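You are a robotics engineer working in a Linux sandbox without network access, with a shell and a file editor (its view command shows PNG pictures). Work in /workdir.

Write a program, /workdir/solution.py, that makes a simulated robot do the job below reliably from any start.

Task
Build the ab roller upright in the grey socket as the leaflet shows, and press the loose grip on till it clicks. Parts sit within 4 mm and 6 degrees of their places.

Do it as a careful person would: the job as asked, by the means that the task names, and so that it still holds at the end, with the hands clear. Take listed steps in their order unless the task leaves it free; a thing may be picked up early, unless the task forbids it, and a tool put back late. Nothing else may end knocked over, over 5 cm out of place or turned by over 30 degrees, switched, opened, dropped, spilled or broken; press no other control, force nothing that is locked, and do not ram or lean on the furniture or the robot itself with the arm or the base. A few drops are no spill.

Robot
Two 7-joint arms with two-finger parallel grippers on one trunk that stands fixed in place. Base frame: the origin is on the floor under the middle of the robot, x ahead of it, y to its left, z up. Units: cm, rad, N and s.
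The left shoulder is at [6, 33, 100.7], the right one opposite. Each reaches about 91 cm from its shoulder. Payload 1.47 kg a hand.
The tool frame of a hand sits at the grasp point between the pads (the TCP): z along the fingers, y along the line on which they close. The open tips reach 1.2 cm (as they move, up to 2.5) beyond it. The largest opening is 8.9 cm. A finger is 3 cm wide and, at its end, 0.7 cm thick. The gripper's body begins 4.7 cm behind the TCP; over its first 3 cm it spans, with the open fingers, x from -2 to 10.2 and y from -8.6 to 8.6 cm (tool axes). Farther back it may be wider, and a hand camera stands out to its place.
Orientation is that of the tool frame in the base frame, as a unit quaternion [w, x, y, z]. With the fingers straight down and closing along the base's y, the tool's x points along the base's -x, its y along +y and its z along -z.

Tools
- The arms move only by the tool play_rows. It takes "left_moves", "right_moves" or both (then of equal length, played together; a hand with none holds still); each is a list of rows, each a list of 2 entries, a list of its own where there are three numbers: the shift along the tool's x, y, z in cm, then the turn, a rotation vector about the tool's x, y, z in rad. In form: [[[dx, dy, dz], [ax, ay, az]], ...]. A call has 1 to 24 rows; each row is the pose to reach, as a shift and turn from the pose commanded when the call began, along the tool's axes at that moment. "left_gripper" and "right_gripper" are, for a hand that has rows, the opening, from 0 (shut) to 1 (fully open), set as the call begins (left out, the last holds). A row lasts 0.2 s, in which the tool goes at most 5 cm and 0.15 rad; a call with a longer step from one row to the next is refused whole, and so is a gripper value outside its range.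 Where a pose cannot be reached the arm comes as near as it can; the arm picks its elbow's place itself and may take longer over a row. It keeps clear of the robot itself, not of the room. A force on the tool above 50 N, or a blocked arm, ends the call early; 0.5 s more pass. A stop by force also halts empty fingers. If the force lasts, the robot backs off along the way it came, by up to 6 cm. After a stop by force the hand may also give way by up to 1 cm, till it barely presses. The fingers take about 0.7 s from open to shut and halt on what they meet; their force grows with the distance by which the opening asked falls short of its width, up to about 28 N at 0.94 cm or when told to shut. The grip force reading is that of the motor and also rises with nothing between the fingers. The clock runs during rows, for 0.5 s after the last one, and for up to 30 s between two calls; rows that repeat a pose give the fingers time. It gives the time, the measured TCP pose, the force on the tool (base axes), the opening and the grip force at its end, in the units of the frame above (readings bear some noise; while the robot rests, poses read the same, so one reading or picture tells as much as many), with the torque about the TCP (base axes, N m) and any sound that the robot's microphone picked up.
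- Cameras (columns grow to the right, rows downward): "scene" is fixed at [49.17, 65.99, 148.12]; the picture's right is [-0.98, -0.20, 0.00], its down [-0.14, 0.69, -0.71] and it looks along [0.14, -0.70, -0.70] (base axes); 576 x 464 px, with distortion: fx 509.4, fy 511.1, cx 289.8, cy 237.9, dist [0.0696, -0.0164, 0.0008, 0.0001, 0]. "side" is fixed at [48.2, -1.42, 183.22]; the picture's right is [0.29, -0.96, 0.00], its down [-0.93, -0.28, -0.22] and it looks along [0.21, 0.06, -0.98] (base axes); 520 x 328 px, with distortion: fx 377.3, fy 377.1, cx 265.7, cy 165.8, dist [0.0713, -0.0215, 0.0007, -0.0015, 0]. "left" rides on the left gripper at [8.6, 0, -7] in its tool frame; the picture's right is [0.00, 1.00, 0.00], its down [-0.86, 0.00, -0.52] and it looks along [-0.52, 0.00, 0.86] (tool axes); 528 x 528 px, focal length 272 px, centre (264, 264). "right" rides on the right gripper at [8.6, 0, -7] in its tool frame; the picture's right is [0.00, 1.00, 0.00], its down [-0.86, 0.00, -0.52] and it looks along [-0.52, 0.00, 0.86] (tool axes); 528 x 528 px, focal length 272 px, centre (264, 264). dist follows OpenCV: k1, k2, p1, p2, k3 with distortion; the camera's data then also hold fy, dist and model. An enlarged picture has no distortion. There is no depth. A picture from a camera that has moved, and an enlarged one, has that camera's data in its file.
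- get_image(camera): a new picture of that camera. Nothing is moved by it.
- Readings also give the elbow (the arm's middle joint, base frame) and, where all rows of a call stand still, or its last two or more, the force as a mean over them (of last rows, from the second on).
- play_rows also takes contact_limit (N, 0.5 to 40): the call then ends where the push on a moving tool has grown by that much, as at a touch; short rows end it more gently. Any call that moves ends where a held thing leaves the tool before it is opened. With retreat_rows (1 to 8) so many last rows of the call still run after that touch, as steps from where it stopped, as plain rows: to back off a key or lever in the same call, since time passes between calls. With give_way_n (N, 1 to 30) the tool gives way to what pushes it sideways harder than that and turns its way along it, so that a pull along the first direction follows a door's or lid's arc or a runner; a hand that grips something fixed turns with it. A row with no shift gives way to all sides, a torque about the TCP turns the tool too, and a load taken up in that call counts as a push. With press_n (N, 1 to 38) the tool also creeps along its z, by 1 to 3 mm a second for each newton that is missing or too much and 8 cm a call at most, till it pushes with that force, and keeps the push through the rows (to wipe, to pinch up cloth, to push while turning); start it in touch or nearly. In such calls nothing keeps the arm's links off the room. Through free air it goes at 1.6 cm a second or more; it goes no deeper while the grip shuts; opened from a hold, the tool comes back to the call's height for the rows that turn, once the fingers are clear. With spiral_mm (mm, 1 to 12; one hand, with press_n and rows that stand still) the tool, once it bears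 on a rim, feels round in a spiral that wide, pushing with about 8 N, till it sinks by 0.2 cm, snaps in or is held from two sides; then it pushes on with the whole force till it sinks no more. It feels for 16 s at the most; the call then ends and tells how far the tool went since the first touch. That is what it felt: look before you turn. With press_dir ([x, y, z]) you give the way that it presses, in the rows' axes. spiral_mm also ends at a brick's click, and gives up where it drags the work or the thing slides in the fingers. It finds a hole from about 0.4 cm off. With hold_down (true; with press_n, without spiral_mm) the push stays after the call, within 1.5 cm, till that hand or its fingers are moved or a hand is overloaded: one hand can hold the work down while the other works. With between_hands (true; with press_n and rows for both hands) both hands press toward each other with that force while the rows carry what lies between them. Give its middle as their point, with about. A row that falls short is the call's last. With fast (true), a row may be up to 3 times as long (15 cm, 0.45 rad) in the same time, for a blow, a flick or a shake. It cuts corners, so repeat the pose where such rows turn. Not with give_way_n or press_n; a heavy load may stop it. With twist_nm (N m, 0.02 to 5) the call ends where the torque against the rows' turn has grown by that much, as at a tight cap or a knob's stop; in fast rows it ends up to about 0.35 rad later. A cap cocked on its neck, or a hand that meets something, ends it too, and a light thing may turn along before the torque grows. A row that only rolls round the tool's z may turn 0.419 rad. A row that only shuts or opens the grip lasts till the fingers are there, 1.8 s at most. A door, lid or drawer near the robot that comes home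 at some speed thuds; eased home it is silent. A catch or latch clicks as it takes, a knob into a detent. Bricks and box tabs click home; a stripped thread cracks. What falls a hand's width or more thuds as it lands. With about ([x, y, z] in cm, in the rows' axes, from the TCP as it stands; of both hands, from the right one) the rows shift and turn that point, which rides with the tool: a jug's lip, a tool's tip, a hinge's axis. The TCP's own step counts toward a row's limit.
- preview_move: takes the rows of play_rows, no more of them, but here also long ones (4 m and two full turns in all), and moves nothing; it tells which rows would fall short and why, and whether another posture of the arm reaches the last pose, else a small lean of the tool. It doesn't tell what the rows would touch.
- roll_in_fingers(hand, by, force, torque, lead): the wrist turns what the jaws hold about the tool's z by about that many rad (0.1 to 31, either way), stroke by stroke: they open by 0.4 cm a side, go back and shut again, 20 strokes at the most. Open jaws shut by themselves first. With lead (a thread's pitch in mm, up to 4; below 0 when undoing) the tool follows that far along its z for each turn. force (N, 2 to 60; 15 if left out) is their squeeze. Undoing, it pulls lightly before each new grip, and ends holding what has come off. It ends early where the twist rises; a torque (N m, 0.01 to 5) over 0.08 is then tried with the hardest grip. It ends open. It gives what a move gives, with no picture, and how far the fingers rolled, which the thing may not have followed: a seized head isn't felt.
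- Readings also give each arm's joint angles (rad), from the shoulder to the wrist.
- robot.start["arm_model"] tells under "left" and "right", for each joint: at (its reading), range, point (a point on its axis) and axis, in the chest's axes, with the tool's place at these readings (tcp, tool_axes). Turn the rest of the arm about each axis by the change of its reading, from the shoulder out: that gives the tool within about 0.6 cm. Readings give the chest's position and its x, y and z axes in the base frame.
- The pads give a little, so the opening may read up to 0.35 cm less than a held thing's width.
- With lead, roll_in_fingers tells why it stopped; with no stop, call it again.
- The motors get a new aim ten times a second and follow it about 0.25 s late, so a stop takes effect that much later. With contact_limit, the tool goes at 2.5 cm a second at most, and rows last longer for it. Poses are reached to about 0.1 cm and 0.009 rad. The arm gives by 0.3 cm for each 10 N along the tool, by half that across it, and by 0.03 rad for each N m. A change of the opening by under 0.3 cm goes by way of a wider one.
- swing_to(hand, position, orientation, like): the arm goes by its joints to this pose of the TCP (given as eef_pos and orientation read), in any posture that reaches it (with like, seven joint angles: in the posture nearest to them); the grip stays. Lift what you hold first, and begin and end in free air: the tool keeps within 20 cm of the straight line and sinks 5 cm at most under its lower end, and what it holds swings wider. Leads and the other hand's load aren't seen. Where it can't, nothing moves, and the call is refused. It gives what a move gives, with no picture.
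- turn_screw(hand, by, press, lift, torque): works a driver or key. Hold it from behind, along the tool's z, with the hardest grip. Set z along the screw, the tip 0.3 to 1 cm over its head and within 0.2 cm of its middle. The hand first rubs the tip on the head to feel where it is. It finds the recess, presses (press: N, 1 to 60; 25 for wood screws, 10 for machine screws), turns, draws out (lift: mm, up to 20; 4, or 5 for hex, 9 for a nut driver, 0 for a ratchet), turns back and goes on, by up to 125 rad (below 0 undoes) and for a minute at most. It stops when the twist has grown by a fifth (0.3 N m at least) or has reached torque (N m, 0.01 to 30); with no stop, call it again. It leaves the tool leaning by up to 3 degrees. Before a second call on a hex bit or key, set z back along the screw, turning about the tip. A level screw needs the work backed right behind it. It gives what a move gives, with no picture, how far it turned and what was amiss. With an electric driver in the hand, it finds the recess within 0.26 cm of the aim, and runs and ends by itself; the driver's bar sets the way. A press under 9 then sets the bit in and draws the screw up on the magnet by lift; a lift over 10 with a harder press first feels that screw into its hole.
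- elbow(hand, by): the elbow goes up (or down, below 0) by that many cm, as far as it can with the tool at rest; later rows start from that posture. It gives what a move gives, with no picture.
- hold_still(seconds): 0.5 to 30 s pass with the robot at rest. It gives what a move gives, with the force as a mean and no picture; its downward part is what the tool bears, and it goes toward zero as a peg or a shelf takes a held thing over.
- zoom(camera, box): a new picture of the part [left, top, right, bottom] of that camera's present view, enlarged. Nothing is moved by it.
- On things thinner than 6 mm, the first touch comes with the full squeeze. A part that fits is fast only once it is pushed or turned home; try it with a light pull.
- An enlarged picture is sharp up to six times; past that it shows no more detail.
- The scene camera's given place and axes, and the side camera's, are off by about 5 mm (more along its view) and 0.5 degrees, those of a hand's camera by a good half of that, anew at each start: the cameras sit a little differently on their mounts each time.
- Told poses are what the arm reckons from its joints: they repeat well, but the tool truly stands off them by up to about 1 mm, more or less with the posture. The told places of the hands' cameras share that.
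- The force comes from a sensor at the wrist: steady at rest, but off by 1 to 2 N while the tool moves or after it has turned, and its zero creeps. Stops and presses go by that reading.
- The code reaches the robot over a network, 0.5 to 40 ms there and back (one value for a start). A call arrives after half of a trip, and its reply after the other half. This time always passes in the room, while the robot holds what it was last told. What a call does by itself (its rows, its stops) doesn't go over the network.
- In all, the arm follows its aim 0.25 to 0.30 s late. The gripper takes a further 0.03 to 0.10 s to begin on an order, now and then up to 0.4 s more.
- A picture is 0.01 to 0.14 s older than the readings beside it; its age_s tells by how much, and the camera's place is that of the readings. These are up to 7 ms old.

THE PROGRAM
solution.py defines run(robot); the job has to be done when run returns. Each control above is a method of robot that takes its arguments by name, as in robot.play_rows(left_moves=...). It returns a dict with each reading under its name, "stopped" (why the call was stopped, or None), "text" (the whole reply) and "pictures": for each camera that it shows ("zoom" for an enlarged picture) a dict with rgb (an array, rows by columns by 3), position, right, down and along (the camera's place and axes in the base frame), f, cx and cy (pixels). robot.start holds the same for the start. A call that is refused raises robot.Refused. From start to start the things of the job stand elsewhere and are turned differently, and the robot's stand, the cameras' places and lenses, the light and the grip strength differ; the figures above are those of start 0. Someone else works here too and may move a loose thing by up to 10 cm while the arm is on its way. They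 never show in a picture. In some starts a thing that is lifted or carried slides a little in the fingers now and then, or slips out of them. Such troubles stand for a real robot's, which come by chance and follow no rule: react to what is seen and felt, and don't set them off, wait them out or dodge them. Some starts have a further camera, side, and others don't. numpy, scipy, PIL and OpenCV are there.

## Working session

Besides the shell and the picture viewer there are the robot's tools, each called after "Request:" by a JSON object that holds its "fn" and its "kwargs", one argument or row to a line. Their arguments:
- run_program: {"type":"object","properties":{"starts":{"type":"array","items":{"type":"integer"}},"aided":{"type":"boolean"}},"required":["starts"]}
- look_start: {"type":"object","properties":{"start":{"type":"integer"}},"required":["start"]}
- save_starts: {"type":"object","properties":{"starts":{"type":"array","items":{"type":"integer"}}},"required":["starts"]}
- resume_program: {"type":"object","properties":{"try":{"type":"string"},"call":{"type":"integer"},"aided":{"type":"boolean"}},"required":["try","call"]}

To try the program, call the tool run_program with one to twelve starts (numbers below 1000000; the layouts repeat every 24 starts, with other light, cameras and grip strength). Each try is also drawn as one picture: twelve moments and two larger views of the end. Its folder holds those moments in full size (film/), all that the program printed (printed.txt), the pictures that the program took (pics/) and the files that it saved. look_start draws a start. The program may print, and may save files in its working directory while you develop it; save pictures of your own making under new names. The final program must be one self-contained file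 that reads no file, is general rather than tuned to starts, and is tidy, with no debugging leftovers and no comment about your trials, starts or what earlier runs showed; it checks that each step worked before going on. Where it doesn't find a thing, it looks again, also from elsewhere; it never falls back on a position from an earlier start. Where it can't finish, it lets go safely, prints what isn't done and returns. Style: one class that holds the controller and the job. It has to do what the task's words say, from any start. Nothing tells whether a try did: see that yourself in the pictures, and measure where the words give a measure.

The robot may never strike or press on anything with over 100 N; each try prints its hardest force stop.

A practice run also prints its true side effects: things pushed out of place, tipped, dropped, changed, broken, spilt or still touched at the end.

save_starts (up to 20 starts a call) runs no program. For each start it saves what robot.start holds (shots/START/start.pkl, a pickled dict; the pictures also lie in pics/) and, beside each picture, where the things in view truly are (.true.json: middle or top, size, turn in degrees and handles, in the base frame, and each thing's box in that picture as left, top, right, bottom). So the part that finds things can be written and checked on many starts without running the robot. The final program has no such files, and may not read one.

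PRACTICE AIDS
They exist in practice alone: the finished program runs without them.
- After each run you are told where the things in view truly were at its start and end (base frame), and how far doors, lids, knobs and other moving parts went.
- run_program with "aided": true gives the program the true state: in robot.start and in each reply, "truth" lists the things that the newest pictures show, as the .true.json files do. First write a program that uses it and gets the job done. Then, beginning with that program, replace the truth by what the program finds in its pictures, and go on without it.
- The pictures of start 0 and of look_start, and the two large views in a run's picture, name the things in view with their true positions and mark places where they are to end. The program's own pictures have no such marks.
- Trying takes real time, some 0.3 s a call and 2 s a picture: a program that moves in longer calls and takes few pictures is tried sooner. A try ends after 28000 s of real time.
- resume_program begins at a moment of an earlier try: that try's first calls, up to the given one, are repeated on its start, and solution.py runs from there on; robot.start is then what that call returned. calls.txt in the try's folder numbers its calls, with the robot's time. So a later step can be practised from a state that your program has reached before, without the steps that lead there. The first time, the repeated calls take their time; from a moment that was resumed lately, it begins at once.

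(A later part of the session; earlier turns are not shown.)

```bash
cd /workdir; sed -n 960,1430p dev/main.py
```

```text
        self.aim_camera(hand, middle(sighting), 19 + size, 0.0)
        views = [self.look(hand)]
        seen = [part for part in self.loose_parts(views[0]) if part.support > 0.3]
        self.loose = [part for part in self.loose if part is not sighting]
        self.note(seen)
        part = min((part for part in seen if part.kind == kind), default=None,
                   key=lambda part: norm(middle(part) - middle(sighting)))
        if part:
            with suppress(RuntimeError):
                self.aim_camera(hand, middle(part), 17 + size, 0.4)
                views.append(self.look(hand, part))
            if kind in DISCS:
                part = fit_disc(views, kind, middle(part), part.floor)
            else:
                part = fit(views, kind, part.pose, reach=1.5)
        if part is None or part.support < 0.45:
            raise RuntimeError(f"the {kind} cannot be made out")
        if kind == "axle" and "rest" not in self.fixtures:
            under = carry(part.pose, 11.05 * UP)[:2]
            axes = rotation(UP * azimuth(part.pose[:3, 2]))
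            self.fixtures["rest"] = Bag(kind="rest", pose=make_pose((*under, TABLE.z), axes))
        self.loose = [other for other in self.loose if not same_part(part, other)] + [part]
        return part

    def find_built_in(self, kind):
        """Looks for the part that a hand has left at the socket. Returns it, or None."""
        hand = self.bringer
        expected = Bag(kind=kind, pose=self.seat(hand))
        self.go_home(OTHER[hand])
        for farther, aside in ((0, 0), (3, 0.5), (6, -0.5)):
            self.aim_camera(hand, middle(expected), 20 + KINDS[kind].size + farther,
                            0.0 if kind == "wheel" else 0.85, self.bearing(hand, middle(expected)) + aside)
            view = self.look(hand, expected)
            part = fit([view], kind, expected.pose, (0.02, 0.02, 2), 0.02, reach=1.2)
            if part.support > 0.55 and part.pose[2, 3] > expected.pose[2, 3] - 1:
                return with_upper_spokes(view, part, self.stack[-1]) if kind == "wheel" else part
        return None

    # ------------------------------------------------------------ planning a grasp

    def seat(self, hand):
        """Where the next part belongs, as this hand measures it; a wheel with its spokes as in the leaflet."""
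        return shifted(self.sockets[hand], UP * sum(KINDS[part.kind].height for part in self.stack))

    def entry(self, hand):
        """The height at which the next part meets the socket's mouth or the axle's tip."""
        return self.sockets[hand][2, 3] + (AXLE_LENGTH if self.stack else KINDS["socket"].height)

    def skew(self, hand, pose):
        """How far the tool is turned out of the upright plane through its arm."""
        return abs(wrap(azimuth(pose[:3, 1]) + np.pi / 2 - self.bearing(hand, pose[:3, 3])))

    def handiest(self, hand, kind, place, grasp):
        """Of the poses in which an upright part looks the same at a place, the easiest for the arm."""
        turns = np.arange(0, 2 * np.pi - 0.01, SPOKE_PITCH if kind == "wheel" else 0.05)
        return min((turned(place, UP * angle, place[:3, 3]) for angle in turns),
                   key=lambda pose: self.skew(hand, pose @ grasp))

    def grasps(self, hand, part):
        """Poses of the tool in the part's frame that hold it well, each with a cost."""
        def grasp(toward, lean, point, pad):
            axes = leaning(toward, lean)
            return make_pose(point - axes @ pad, axes)

        to_part = part.pose[:3, :3].T
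        ahead = azimuth(to_part @ heading(self.bearing(hand, middle(part))))
        corner = (-1.5, 0, fingertip(KINDS[part.kind].width))
        if part.kind == "wheel":
            for gap, off, way, lean in product(range(5), (0, -0.1, 0.1), (-1, 1), (0.52, 0.7)):
                spot = (gap + 0.5) * SPOKE_PITCH + off
                toward = spot + way * np.pi / 2
                point = 7.2 * heading(spot) - (2.1 - 2.8 * lean) * heading(toward) + 0.3 * UP
                yield 2 * abs(off) + 4 * lean, grasp(toward, lean, point, corner)
        elif part.kind == "ring":
            for toward, lean in product(ahead + np.arange(-15, 16) * 0.2, (1.03, 1.2, 0.9, 0.6, 0.2)):
                point = min(2 * lean - 1.7, lean - 0.75) * heading(toward) + 0.1 * UP
                yield 4 * abs(lean - 1.03), grasp(toward, lean, point, corner)
        elif slant(part.pose) < 0.7:
            spot = 13.2 if part.kind == "axle" else 7.0
            for off, lean in product(np.arange(-6, 7) * 0.2, (1.1, 0.9)):
                yield -2 * lean, grasp(ahead + off, lean, spot * UP, (0, 0, 0.6))
        else:
            spots = (13.2, 15.0, 18.0) if part.kind == "axle" else (7.0, 5.5, 8.5)
            leans = (1.15, 1.35) if part.kind == "axle" else (1.15, 1.35, 1.6, 2.0, 2.4, -0.75, -1.15, -1.6, -2.0)
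            onto = to_part @ -UP if slant(part.pose) < 2.4 else heading(ahead)
            for off, lean, spot, depth in product(np.arange(-3, 4) * 0.25, leans, spots, (0.7, 1.1, 1.5, 1.9)):
                yield (abs(off) + 2 * abs(lean - (1.2 if lean > 0 else -1.6)) + depth + abs(spot - spots[0]) / 3,
                       grasp(azimuth(onto * lean) + off, lean, spot * UP, (0, 0, depth)))

    def misses_at(self, point, axes=None):
        """How often taking a part has failed near a point in this step, and with the tool turned like that."""
        return sum(norm(pose[:3, 3] - point) < 9 and (axes is None or norm(pose[:3, :3] - axes) < 0.5)
                   for pose in self.misses)

    def grasp_options(self, part):
        """Each hand's grasps with a way out, the best first. A ring on edge may count either face as its top."""
        fallen = slant(part.pose) > 0.7
        stances = [part.pose, flipped(part)] if part.kind == "ring" and fallen else [part.pose]
        corners, options = box_corners(hand_boxes(KINDS[part.kind].width)), []
        for hand, stance in product(SIDE, stances):
            for cost, grasp in self.grasps(hand, Bag(kind=part.kind, pose=stance)):
                pose = stance @ grasp
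                if pose[2, 0] > -0.6 and carry(pose, corners)[:, 2].min() > TABLE.z:
                    skew = self.skew(hand, pose)
                    cost += skew * (0.3 if fallen else 1) + 4 * (skew > 2) + max(0, -SIDE[hand] * pose[1, 3]) / 8
                    cost += 2 * self.misses_at(pose[:3, 3], pose[:3, :3])
                    outs = [stance[:3, 2]] if part.kind == "wheel" else [UP, -pose[:3, 2]]
                    options += [Bag(cost=cost + 1.5 * i, hand=hand, stance=stance, grasp=grasp, out=out)
                                for i, out in enumerate(outs)]
        return sorted(options, key=lambda option: option.cost)

    def plan_grasp(self, part, built_in):
        """The best grasp option that has room, with the fingers' opening and the seat to bring the part to.

        Where no good grasp serves for building the part in, the seat is None: it has to be put down first.
        """
        kind, points, makeshift = KINDS[part.kind], self.obstacles(without=part), None
        points = points[points[:, 2] > surface(part)[:, 2].min() + 0.4]
        gaps = ((kind.opening, 0.35), (kind.width + 0.8, 0.1))
        for (opening, room), option in product(gaps, self.grasp_options(part)):
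            if makeshift and option.cost > makeshift.cost + 2.5:
                break
            hand, grasp = option.hand, option.grasp
            way = [shifted(option.stance @ grasp, option.out * by) for by in (0, 2.5, 6)]
            if all(self.reaches(hand, pose, opening, points, room) for pose in way):
                seat = self.seat(hand) if built_in else self.handiest(hand, part.kind, self.seat(hand), grasp)
                plan = Bag(part=part, built_in=built_in, opening=opening, seat=seat, **vars(option))
                if built_in or self.can_build_in(hand, seat @ grasp, kind.width):
                    return plan
                makeshift = makeshift or plan
        if makeshift is None or part.kind == "axle":
            raise RuntimeError(f"the {part.kind} lies where no hand can take it")
        makeshift.seat = None
        return makeshift

    def can_build_in(self, hand, seated, opening):
        """Whether the tool, with its camera on top, can come down along the axle to a pose."""
        seat = self.seat(hand)[2, 3]
        points = np.concatenate([surface(part) for part in (self.fixtures["socket"], *self.stack)])
        points = points[points[:, 2] > seat + 1]
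        way = [shifted(seated, UP * rise) for rise in np.linspace(0, self.entry(hand) + 3 - seat, 3)]
        return (seated[2, 0] > 0 and seated[2, 2] < 0.3
                and all(self.reaches(hand, pose, opening, points, 0.1) for pose in way))

    def free_spot(self):
        """A pose for the held part on its hand's side of the table, as far as can be from everything."""
        held = self.held
        spots = np.array(list(product(range(61, 71, 3), SIDE[held.hand] * np.arange(12, 46, 3), [TABLE.z])))
        spot = spots[cKDTree(self.obstacles() * LEVEL).query(spots * LEVEL)[0].argmax()]
        grasp, ahead = inv(held.pose), self.bearing(held.hand, spot)
        if held.kind != "grip" or slant(held.origin) < 0.7:
            return self.handiest(held.hand, held.kind, make_pose(spot), grasp)
        from_above = make_pose(0, rotation(-UP * azimuth(grasp[:3, 2])))
        places = [lying_pose(spot + 2 * UP, heading(ahead + angle)) @ from_above for angle in (-1.5, 0, 1.5)]
        return min(places, key=lambda place: self.skew(held.hand, place @ grasp) - place[:, 2] @ held.origin[:, 2] / 2)

    # ------------------------------------------------------------ handling a part

    def take(self, plan):
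        """Closes the fingers on a part, after a last look that it is still there."""
        part, built_in, hand, pose = plan.part, plan.built_in, plan.hand, plan.stance @ plan.grasp
        pads = carry(pose, box_corners(hand_boxes(plan.opening)[:2]))
        rise = min((surface(part) @ plan.out).max() + 1.5 - (pads @ plan.out).min(), 8)
        self.misses.append(pose)
        self.go_home(OTHER[hand])
        self.travel(hand, shifted(pose, rise * plan.out), plan.opening)
        view = self.look(hand, part)
        now = fit([view], part.kind, plan.stance, (1, 1, 0.001), (0.0001, 0.0001, 0.03), reach=0.8)
        if part.kind == "wheel" and not built_in:
            now = with_spokes(view, now)
        if now.support < 0.4 or distance(now.pose @ plan.grasp, pose) > 1.2:
            raise RuntimeError(f"the {part.kind} is no longer where it was")
        pose = now.pose @ plan.grasp
        if self.move(hand, shifted(pose, (rise - 1) * plan.out), pose, step=0.45, limit=6):
            short = distance(self.tool(hand), pose) > 0.4
            self.move(hand, shifted(self.tool(hand), (rise if short else 0.15) * plan.out))
            if short:
                raise RuntimeError(f"the fingers met something above the {part.kind}")
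        self.set_fingers(hand, 0)
        self.held = Bag(kind=part.kind, hand=hand, pose=inv(self.tool(hand)) @ now.pose, seat=plan.seat,
                        origin=None if built_in else now.pose)
        self.check_hold()
        self.misses.pop()
        self.loose = [other for other in self.loose if other is not part]
        lift = 0.4 * UP if built_in else 5 * (UP if part.kind == "wheel" else plan.out)
        self.move(hand, shifted(pose, lift), step=1.0)
        self.check_hold()

    def holds(self):
        return abs(self.opening(self.held.hand) - KINDS[self.held.kind].width) < 0.7

    def check_hold(self):
        if not self.holds():
            raise RuntimeError(f"the {self.held.kind} is not in the fingers")

    def held_part(self):
        return Bag(kind=self.held.kind, pose=self.tool(self.held.hand) @ self.held.pose, support=0.0)

    def foot(self):
        """The height of the held part's lower face."""
        return self.held_part().pose[2, 3]

    def watch(self, at, away):
        """Lets the other hand look on from the side, if the held part is too long for its own hand's camera."""
        if self.held.kind not in DISCS:
            self.aim_camera(OTHER[self.held.hand], at, away, 0.95, 0.9 * SIDE[self.held.hand])

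    def see_held(self):
        """Measures how the part sits in the fingers: a disc with the hand's own camera, else with the other."""
        self.check_hold()
        held, part, tool = self.held, self.held_part(), self.tool(self.held.hand)
        camera = held.hand if held.kind in DISCS else OTHER[held.hand]
        view = self.look(camera, part)
        view.pose[:3, 3] += (self.sockets[held.hand] - self.sockets[camera])[:3, 3]
        pads = tool @ make_pose((0, 0, 1.2))
        shift, turn = {"ring": ((0.7, 0.03, 0.7), 0.003),
                       "wheel": ((0.7, 0.2, 0.7), (0.1, 0.3, 0.1))}.get(held.kind, ((2, 0.03, 2), (0.005, 0.3, 0.005)))
        best, drops = part, np.arange(0, 4 if held.kind in DISCS else 10, 1.5)
        for swing, drop in product((0,) if held.kind == "ring" else (0, -0.2, 0.2, -0.45, 0.45), drops):
            guess = shifted(turned(part.pose, tool[:3, 1] * swing, pads[:3, 3]), -drop * UP)
            seen = fit([view], held.kind, guess, shift, turn, pads, reach=1.2)
            if seen.support > best.support + 0.03:
                best = seen
            if best.support > 0.85:
                break
        if best.support < 0.4:
            raise RuntimeError(f"the {held.kind} cannot be made out in the fingers")
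        held.pose = inv(tool) @ best.pose
        if not self.can_build_in(held.hand, held.seat @ inv(held.pose), KINDS[held.kind].width):
            raise RuntimeError(f"the {held.kind} has shifted too far in the fingers")

    def over_seat(self, height, aside=0):
        """The tool's pose that holds the part upright over its seat, with its foot at a height."""
        held = self.held
        return shifted(held.seat @ inv(held.pose), UP * (height - held.seat[2, 3]) + aside)

    def ease_down(self, aside=0):
        """Circles a little on the way down, so that a part that has caught on an edge slides in."""
        poses = [self.over_seat(self.foot() - 0.035 * i, aside + 0.2 * heading(i * np.pi / 3)) for i in range(24)]
        return self.move(self.held.hand, *poses, limit=12)

    def spots_by_socket(self):
        """Places beside the socket to raise the held part at; near, bare and far from the table's edge first."""
        held, seat = self.held, self.held.seat[:3, 3]
        radius = 8 if held.kind == "wheel" else 2
        around = heading(SIDE[held.hand] * np.linspace(0.8, 2.6, 13))
        spots = (seat + (radius + (15 if self.built_wheels() else 10)) * around) * LEVEL
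        others = np.concatenate([surface(part) for part in self.loose] + [[seat]])
        crowding = (radius + 4 - cKDTree(others * LEVEL).query(spots)[0]).clip(0)
        costs = norm(spots - middle(self.held_part()) * LEVEL, axis=1) + 6 * crowding
        return spots[np.argsort(costs + 1.5 * np.abs(spots[:, 0] - TABLE.middle))]

    def raise_by_socket(self):
        """Carries the held part low and away from the table's edge, and raises it beside the socket."""
        held, spots = self.held, self.spots_by_socket()
        hand, start, centre = held.hand, self.tool(held.hand), surface(self.held_part()).mean(0) * LEVEL
        above = self.over_seat(self.entry(hand) + 3.5)
        for spot in sorted(spots, key=lambda spot: norm(spot - spots[0])):
            goal = self.swivelled(hand, above, spot - held.seat[:3, 3] * LEVEL)
            if self.reaches(hand, goal, self.opening(hand), self.obstacles(), 2):
                break
        else:
            raise RuntimeError(f"the {hand} hand cannot bring the {held.kind} to the socket")
        inward = np.array([max(TABLE.middle - centre[0], 0), 0, 0])
        ways = []
        for rise, spot, share in product((0, 3, 8), spots[:3], (0.7, 0)):
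            a, b = (self.swivelled(hand, start, by + rise * UP) for by in (share * inward, spot - centre))
            ways += [[a, b, goal], [a, self.squared(hand, b), goal]]
        self.travel(hand, goal, preferred=ways)

    def bring(self):
        """Carries the held part over the socket, after a look beside it at how the part sits."""
        held = self.held
        hand, entry = held.hand, self.entry(held.hand)
        self.draw_off()
        self.raise_by_socket()
        self.watch(middle(self.held_part()), 30)
        self.see_held()
        self.watch(np.r_[held.seat[:2, 3], entry + 4], 25)
        self.bringer = hand
        self.travel(hand, self.over_seat(entry + 3.5))
        self.see_held()

    def thread(self):
        """Feels the held part onto the axle, or the axle into the socket."""
        held = self.held
        hand, entry = held.hand, self.entry(held.hand)
        for aside in [0, 0, *(0.3 * heading(np.arange(4) * np.pi / 2))]:
            self.move(hand, self.over_seat(entry + 2.5, aside), self.over_seat(entry + 0.9, aside), step=1.0)
            self.see_held()
            self.move(hand, self.over_seat(entry + 0.6, aside))
            stopped = self.move(hand, self.over_seat(entry - 2, aside), step=0.15, limit=4)
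            if stopped and self.holds():
                stopped = self.ease_down(aside) or self.move(hand, self.over_seat(entry - 2.5), step=0.15, limit=8)
            self.check_hold()
            if not stopped:
                return
            self.move(hand, shifted(self.tool(hand), 3 * UP), step=0.5)
        raise RuntimeError(f"the {held.kind} does not go in")

    def turn_into_line(self):
        """Turns a part that was taken where it is built in about the axle, to how it belongs."""
        held = self.held
        angle = rotation_vector(held.seat @ inv(self.held_part().pose))[2]
        arc = [turned(self.tool(held.hand), UP * a, held.seat[:3, 3]) for a in np.linspace(0, angle, 12)]
        self.move(held.hand, *arc, limit=12)

    def lower(self):
        """Slides the threaded part down until it is felt to sit."""
        held, catches = self.held, 0
        seat = held.seat[2, 3]
        while self.foot() > seat + 1.0:
            stopped = self.move(held.hand, self.over_seat(max(self.foot() - 6, seat + 0.6)), step=0.45, limit=8)
            self.check_hold()
            catches += bool(stopped)
            if stopped and (self.foot() < seat + 2 or catches > 3 or self.ease_down()):
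                return
        self.move(held.hand, self.over_seat(seat - 0.2), step=0.1, limit=3)

    def press(self):
        """Presses the held grip down, harder each time, until it has clicked."""
        hand = self.held.hand
        for force in (18, 28, 38):
            self.check_hold()
            self.move(hand, shifted(self.tool(hand), -1.2 * UP), step=0.07, limit=force)
            if self.clicked:
                return

    def draw_off(self):
        """Lifts the held part clear if it is in the socket or on the axle, even by a gap between its spokes."""
        hand, part = self.held.hand, self.held_part()
        if norm(middle(part)[:2] - self.seat(hand)[:2, 3]) < (7 if part.kind == "wheel" else 2):
            rise = max(self.entry(hand) + 3 - surface(part)[:, 2].min(), 0)
            self.move(hand, shifted(self.tool(hand), rise * UP), step=0.45, limit=15)
            self.check_hold()

    def put_down(self, place):
        """Sets the held part down gently."""
        hand = self.held.hand
        self.draw_off()
        self.go_home(OTHER[hand])
        pose = place @ inv(self.held.pose)
        self.travel(hand, shifted(pose, 4 * UP))
        self.move(hand, shifted(pose, -0.5 * UP), step=0.2, limit=4)
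        self.let_go()

    def let_go(self):
        """Opens the fingers and draws the hand away: upward on the table, backward at the socket."""
        hand, part = self.held.hand, self.held_part()
        self.set_fingers(hand, max(KINDS[part.kind].opening, self.opening(hand)))
        self.held, tool = None, self.tool(hand)
        if surface(part)[:, 2].min() < TABLE.z + 3:
            self.loose.append(part)
        if self.bringer:
            self.loose.append(Bag(kind=part.kind, pose=self.seat(hand), support=0.0))
        if norm((part.pose - self.seat(hand))[:2, 3]) < 2.5:
            clear = shifted(tool, UP * (4.0 if part.kind == "wheel" else 0.8))
            self.move(hand, clear, shifted(clear, 2 * UP - 7 * unit(tool[:3, 2] * LEVEL)), step=1.0)
        else:
            self.move(hand, shifted(tool, 6 * UP), step=1.0)

    def free_hand(self):
        """After a trouble: puts the part back where it was taken, if the fingers still hold it."""
        if self.held and self.holds() and self.held.origin is not None:
            self.misses.append(self.held.origin @ inv(self.held.pose))
            self.put_down(self.held.origin)
        elif self.held:
            self.let_go()

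    # ------------------------------------------------------------ the steps

    def prepare(self):
        """Calibrates the cameras and finds the socket."""
        for hand in SIDE:
            if self.fixtures:
                self.go_home(hand)
            else:
                self.swing_home(hand)
        for hand in SIDE:
            self.calibrate(hand)
        views = [self.look(hand) for hand in SIDE]
        self.note([part for view in views for part in self.loose_parts(view)])
        self.find_socket(views)

    def sits_right(self, part):
        off = inv(self.seat(self.bringer)) @ part.pose
        return (abs(off[2, 3]) < 0.4 and slant(off) < 0.07
                and (part.kind != "wheel" or abs(azimuth(off[:3, 0])) < 0.048)
                and (part.kind != "grip" or self.clicked))

    def top_wheel_has_turned(self):
        """Looks whether a falling part has turned a wheel on top of the stack. If so, its step is open again."""
        if not self.stack or self.stack[-1].kind != "wheel":
            return False
        wheel = self.stack.pop()
        with suppress(RuntimeError):
            now = self.find_built_in("wheel")
            if now and not self.sits_right(now):
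                self.loose.append(now)
                return True
        self.stack.append(wheel)
        return False

    def advance(self):
        """Takes the next step one stage on: builds its part in, or checks it and puts it right."""
        kind = STEPS[len(self.stack)]
        self.free_hand()
        part = self.find_built_in(kind) if self.bringer else None
        if part and self.sits_right(part):
            self.stack.append(part)
            self.screens[1:] = [(inv(self.sockets[self.bringer]), ROD_BOX)]
            self.bringer, self.misses, self.vain_searches = None, [], 0
            return
        if part:
            self.loose = [other for other in self.loose if not same_part(part, other)] + [part]
            self.take(self.plan_grasp(part, built_in=True))
            self.bringer = self.held.hand
            self.turn_into_line()
        else:
            if self.bringer and self.top_wheel_has_turned():
                return
            self.bringer, self.clicked = None, False
            self.take(self.locate(kind))
            if self.held.seat is None:
                self.put_down(self.free_spot())
                return
            self.bring()
            self.thread()
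        self.lower()
        if kind == "grip":
            self.press()
        self.let_go()

    def persist(self, stage, done):
        """Repeats a stage until it is done. Returns whether it is."""
        for _ in range(TRIES):
            try:
                stage()
            except self.troubles as trouble:
                print(f"Trouble: {trouble}.")
            if done() or self.vain_searches >= SEARCHES:
                break
        return done()

    def withdraw(self):
        """Sets down whatever is still held and takes both hands home."""
        with suppress(*self.troubles):
            self.free_hand()
        with suppress(*self.troubles):
            if self.held:
                tool = self.tool(self.held.hand)
                self.move(self.held.hand, shifted(tool, UP * (TABLE.z - tool[2, 3])), step=0.3, limit=4)
                self.let_go()
        for hand in SIDE:
            with suppress(*self.troubles):
                self.go_home(hand)

    def run(self):
        going = self.persist(self.prepare, lambda: len(self.sockets) == len(SIDE))
        for step in range(len(STEPS)):
            going = going and self.persist(self.advance, lambda: len(self.stack) > step)
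        self.withdraw()
        if going:
            print("Done: the roller stands in its socket, and the grip has clicked.")
        else:
            print(f"Not done: {', '.join(STEPS[len(self.stack):])} not built in.")


def run(robot):
    RollerBuilder(robot).run()
```

```bash
cd /workdir; sed -i "s/if 'left the' in l: out.append/if 'left the' in l and l.startswith('#'): out.append/" dev/sum.py; python dev/sum.py 025; grep -n "left the" runs/025_start73/printed.txt | cut -c1-250; cat dev/wrap.py
```

```text
025_start70 | #74 axle thread STOP in row 10 (left) | Done
      max|j3,j5,j7| [0.2 0.5 0.9] unwinds 0 [('-0.0', '[0]'), ('0.0', '[0, 0]')]
025_start71 | T:ring is no longer where it was. | Done
      max|j3,j5,j7| [0.7 1.9 0.9] unwinds 10 [('0.0', '[0]'), ('-0.0', '[0, 0]')]
025_start72 | T:wheel is not in the fingers. | #208 wheel SLIP at [66.86, 11.29, 96.44] | #299 ring SLIP at [68.67, -17.52, 107.81] | #386 grip slid [ 0.4 -0.8 -0.1] tilt 3 in swing<travel<aim_camera | #388 grip slid [-1.6  0.5  0.7] tilt 4 in swing<travel<aim_camera | #389 grip slid [-0.7  0.8  0.6] tilt 1 in swing<travel<aim_camera | #390 grip slid [ 0.9 -1.3 -0.2] tilt 4 in swing<travel<aim_camera | #391 grip slid [-0.6  0.6  0. ] tilt 5 in swing<travel<bring | Done
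      max|j3,j5,j7| [0.6 1.2 1. ] unwinds 9 [('-0.0', '[0]'), ('0.0', '[0, 0]'), ('0.0', '[0, 0]')]
025_start73 | T:ring is no longer where it was. | #299 grip SLIP at [52.56, 5.56, 113.9] | T:left hand did not arrive (stopped (right hand): the held thing left the tool; the commanded pose  | #325 grip take STOP in row 10 (right) | T:fingers met something above the grip. | !! makeshift right cost 4.3 lean -1.60 out [-0.41 -0.26  0.88] at [ 64.6 -16.8  75.7] | #352 grip take STOP in row 10 (right) | #361 grip put_down STOP in row 23 (right) | Done
      max|j3,j5,j7| [0.6 0.9 2.3] unwinds 3 [('-1.0', '[-1]'), ('-0.0', '[-1, 0]')]
025_start74 | #82 axle thread STOP in row 12 (left) | T:ring is no longer where it was. | #143 ring SLIP at [68.79, -18.37, 100.8] | #288 ring SLIP at [68.5, -22.94, 84.77] | Done
      max|j3,j5,j7| [1.1 1.3 1.3] unwinds 8 [('0.5', '[0]'), ('-0.0', '[0, -1]')]
025_start75 | T:wheel is not in the fingers. | T:wheel is no longer where it was. | !! plan [ 54.1 -29.9  74.2] the ring lies where no hand can take it | #326 grip slid [ 0.4  0.3 -0.1] tilt 2 in swing<travel<aim_camera | #327 grip slid [-0.1  0.4  0.1] tilt 3 in swing<travel<aim_camera | T:grip cannot be made out in the fingers. | #331 grip slid [-0.4  0.   0.2] tilt 2 in swing<travel<go_home | #332 grip slid [-0.2  0.4  0.3] tilt 11 in swing<travel<go_home | #333 grip slid [0.4 0.2 0.1] tilt 11 in swing<travel<go_home | #334 grip slid [-0.5 -0.5  0.2] tilt 9 in swing<travel<go_home | #335 grip slid [-0.4  0.2  0.4] tilt 16 in swing<travel<go_home | #336 grip slid [0.3 0.5 0. ] tilt 13 in swing<travel<go_home | #337 grip slid [-1.  -0.5  0.6] tilt 13 in swing<travel<put_down | #346 grip put_down STOP in row 3 (right) | Done
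      max|j3,j5,j7| [0.6 0.9 0.9] unwinds 10 [('-0.0', '[0]'), ('1.0', '[0, 1]')]
025_start76 | T:ring is no longer where it was. | #291 grip slid [-0.2 -0.6  0.1] tilt 2 in swing<travel<aim_camera | #292 grip slid [-0.1  0.4  0. ] tilt 1 in swing<travel<aim_camera | #295 grip slid [ 0.1  0.4 -0.1] tilt 2 in swing<unwind<travel | #297 grip slid [ 0.3  0.5 -0.1] tilt 3 in swing<travel<aim_camera | #298 grip slid [ 0.  -0.6  0. ] tilt 3 in swing<travel<aim_camera | #299 grip slid [-0.3 -0.4  0.1] tilt 4 in swing<unwind<travel | #300 grip slid [ 0.2  0.6 -0.1] tilt 2 in swing<travel<bring | Done
      max|j3,j5,j7| [1.  1.1 0.9] unwinds 8 [('-0.0', '[0]'), ('-0.0', '[0, 0]')]
025_start77 | T:left hand did not arrive (it fell short). | #274 grip swing STOP (right hand): the force on the tool passed its | #275 grip go_home STOP in row 2 (right hand): the force on the tool pa | T:left hand did not arrive (stopped (right hand): the force on the tool passed its limit at 50 N (t | #277 grip slid [-0.4  0.8  0.1] tilt 16 in swing<travel<go_home | #290 grip put_down STOP in row 23 (right) EXTRA {'stop | #330 grip slid [-0.3  0.4  0.1] tilt 6 in swing<travel<aim_camera | #332 grip swing STOP (right hand): the force on the tool passed its | Done
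      max|j3,j5,j7| [0.4 0.9 0.9] unwinds 7 [('1.0', '[1]'), ('0.5', '[1, 0]')]
315:#299 416.4 swing<travel<aim_camera l [52.56, 5.56, 113.9] F [0.5, 0.0, -0.2] J [0.4, -0.3, 0.1, 2.4, -0.0, -0.0, 0.1] w 8.85 0.1 IN [-34.   -6.7  14. ] tilt 94 STOP (right hand): the held thing left the tool; the commanded po EXTRA {'heard': 'thu
316:Trouble: the left hand did not arrive (stopped (right hand): the held thing left the tool; the commanded pose is now the measured one).


# ======================= development wrapper =======================
import pickle, sys, time
np.set_printoptions(precision=2, suppress=True, linewidth=220)
class Spy:
    def __init__(s, robot):
        s.r = robot; s.start = robot.start; s.Refused = robot.Refused; s.n = 0; s.truth = robot.start.get('truth') or []
    def hold(s, l):
        h = B.held
        if not h or not l.get('truth'): return ''
        w, x, y, z = l[h.hand + '_orientation']
        T = make_pose(l[h.hand + '_eef_pos'], Rotation.from_quat([x, y, z, w]).as_matrix())
        t = min((t for t in l['truth'] if t['name'].endswith(h.kind)), key=lambda t: norm(T[:3, 3] - t['centre']), default=None)
        return f"IN {carry(inv(T), t['centre']).round(1)} tilt {t['tilt']}" if t else ''
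    def __getattr__(s, name):
        def call(**kw):
            s.n += 1
            f = sys._getframe(1); names = []
            while f and len(names) < 4:
                if f.f_code.co_name not in ('run', 'move', 'go_straight', '<listcomp>', '<genexpr>', '<module>', 'w') and not f.f_code.co_name.startswith(('_', 'run_')): names.append(f.f_code.co_name)
                f = f.f_back
            l = getattr(s.r, name)(**kw)
            if l.get('truth'): s.truth = l['truth']
            h = kw.get('hand') or ('left' if 'left_moves' in kw else 'right')
            if 't' in l:
                extra = {k: v for k, v in l.items() if k not in ('t', 'stopped', 'text', 'pictures', 'truth') and not k.startswith(('left_', 'right_', 'chest')) and 'joints allow' not in k and not k.startswith('stopped')}
                print(f'#{s.n}', l['t'], '<'.join(n for n in names[:3] if n not in ('advance', 'persist')), h[0], l[h + '_eef_pos'], 'F', l[h + '_ft_force'], 'J', np.round(l[h + '_joint angles'], 1).tolist(), 'w', l[h + '_grip_width'], l[h + '_gripper_force'], s.hold(l), ('STOP ' + l['stopped'][8:90].replace('the force on the tool changed by as much as was asked', 'touch')[:60]) if l['stopped'] else '', ('EXTRA ' + str(extra)) if extra else '')
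            return l
        return call
_fit = fit
def _desc(p):
    if p.kind == 'fingers': return f'{inv(p.pose)[:3,3]} sup {p.support:.2f}'
    c = carry(p.pose, UP * (AXLE_LENGTH if p.kind == 'axle' else KINDS[p.kind].height) / 2)
    t = min((t for t in SPY.truth if t['name'].endswith(p.kind)), key=lambda t: norm(c - t['centre']), default=None)
    return f'{c} z {p.pose[:3,2]*57.3} yaw {np.degrees(azimuth(p.pose[:3,0])):.0f} sup {p.support:.2f}' + (f" err {c-t['centre']} tilt {t['tilt']} yaw {t['yaw']}" if t else '')
def fit(views, kind, pose, *a, **k):
    p = _fit(views, kind, pose, *a, **k)
    who = sys._getframe(1).f_code.co_name
    if who not in ('find_parts', 'fit_red', '<listcomp>') and (who != 'fit_disc' or len(views) > 1):
        print('   fit', who, kind, 'pic', getattr(views[-1], 'n', '-'), _desc(p))
        v = views[-1]
        if hasattr(v, 'n'):
            im = (v.rgb.clip(0, 1) * 255).astype(np.uint8)[..., ::-1].copy()
            pts = carry(p.pose, outline(kind, carry(inv(p.pose), v.eye))[0])
            for u in project(v, pts[visible(v, pts)]): cv2.circle(im, tuple(np.round(u).astype(int).tolist()), 1, (0, 255, 0), -1)
            cv2.putText(im, f'{v.n} {who} {p.support:.2f}', (4, 16), 0, .6, (0, 255, 255), 2)
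            cv2.imwrite(f'f{v.n:03d}.jpg', im)
    return p
class Dbg(RollerBuilder):
    def look(s, hand, *a, **k):
        v = super().look(hand, *a, **k); v.n = SPY.n
        META[v.n] = dict(pose=v.pose, f=v.f, centre=v.centre, hands=v.screens, gain=s.cameras[hand].gain, hand=hand, truth=SPY.truth, stack=list(s.stack), fixtures=dict(s.fixtures), loose=list(s.loose), sockets=dict(s.sockets),
                         held=s.held and Bag(**vars(s.held)), readings={k: v for k, v in s.readings.items() if k not in ('pictures', 'text', 'truth')})
        return v
    def survey(s):
        v = super().survey()
        print('   survey', '; '.join(f'{p.kind} {middle(p)} {p.support:.2f}' for p in s.loose))
        return v
    def advance(s):
        print('=====', STEPS[len(s.stack)], len(s.stack)); return super().advance()
    def measure(s, p):
        try: p = super().measure(p)
        except RuntimeError as e: print('!! measure', e); raise
        print('   measured', p.kind, _desc(p)); return p
    def plan_grasp(s, part, built_in):
        try: p = super().plan_grasp(part, built_in)
        except RuntimeError as e: print('!! plan', middle(part).round(1), e); raise
        print('   plan' if p.seat is not None else '!! makeshift', p.hand, f'cost {p.cost:.1f} lean {np.arctan2(p.grasp[2, 0], -p.grasp[2, 2]):.2f} out {p.out} at {middle(part).round(1)}'); return p
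    def sits_right(s, p):
        off = inv(s.seat(s.bringer)) @ p.pose; r = super().sits_right(p)
        print('   sits' if r else '!! sits not', p.kind, off[:3, 3], f'slant {np.degrees(slant(off)):.1f} spin {np.degrees(azimuth(off[:3, 0])):.1f} sup {p.support:.2f}',
              [int(wrap(t['yaw'] + 90, 72)) for t in sorted(SPY.truth, key=lambda t: t['centre'][2]) if 'wheel' in t['name'] and t['centre'][2] > 80])
        return r
META = {}
def run(robot):
    global SPY, B
    SPY = Spy(robot); B = Dbg(SPY)
    try: B.run()
    finally:
        pickle.dump(META, open('meta.pkl', 'wb'))
        print('cpu', round(time.process_time(), 1)); print(' ' * 2500, 'end')
```

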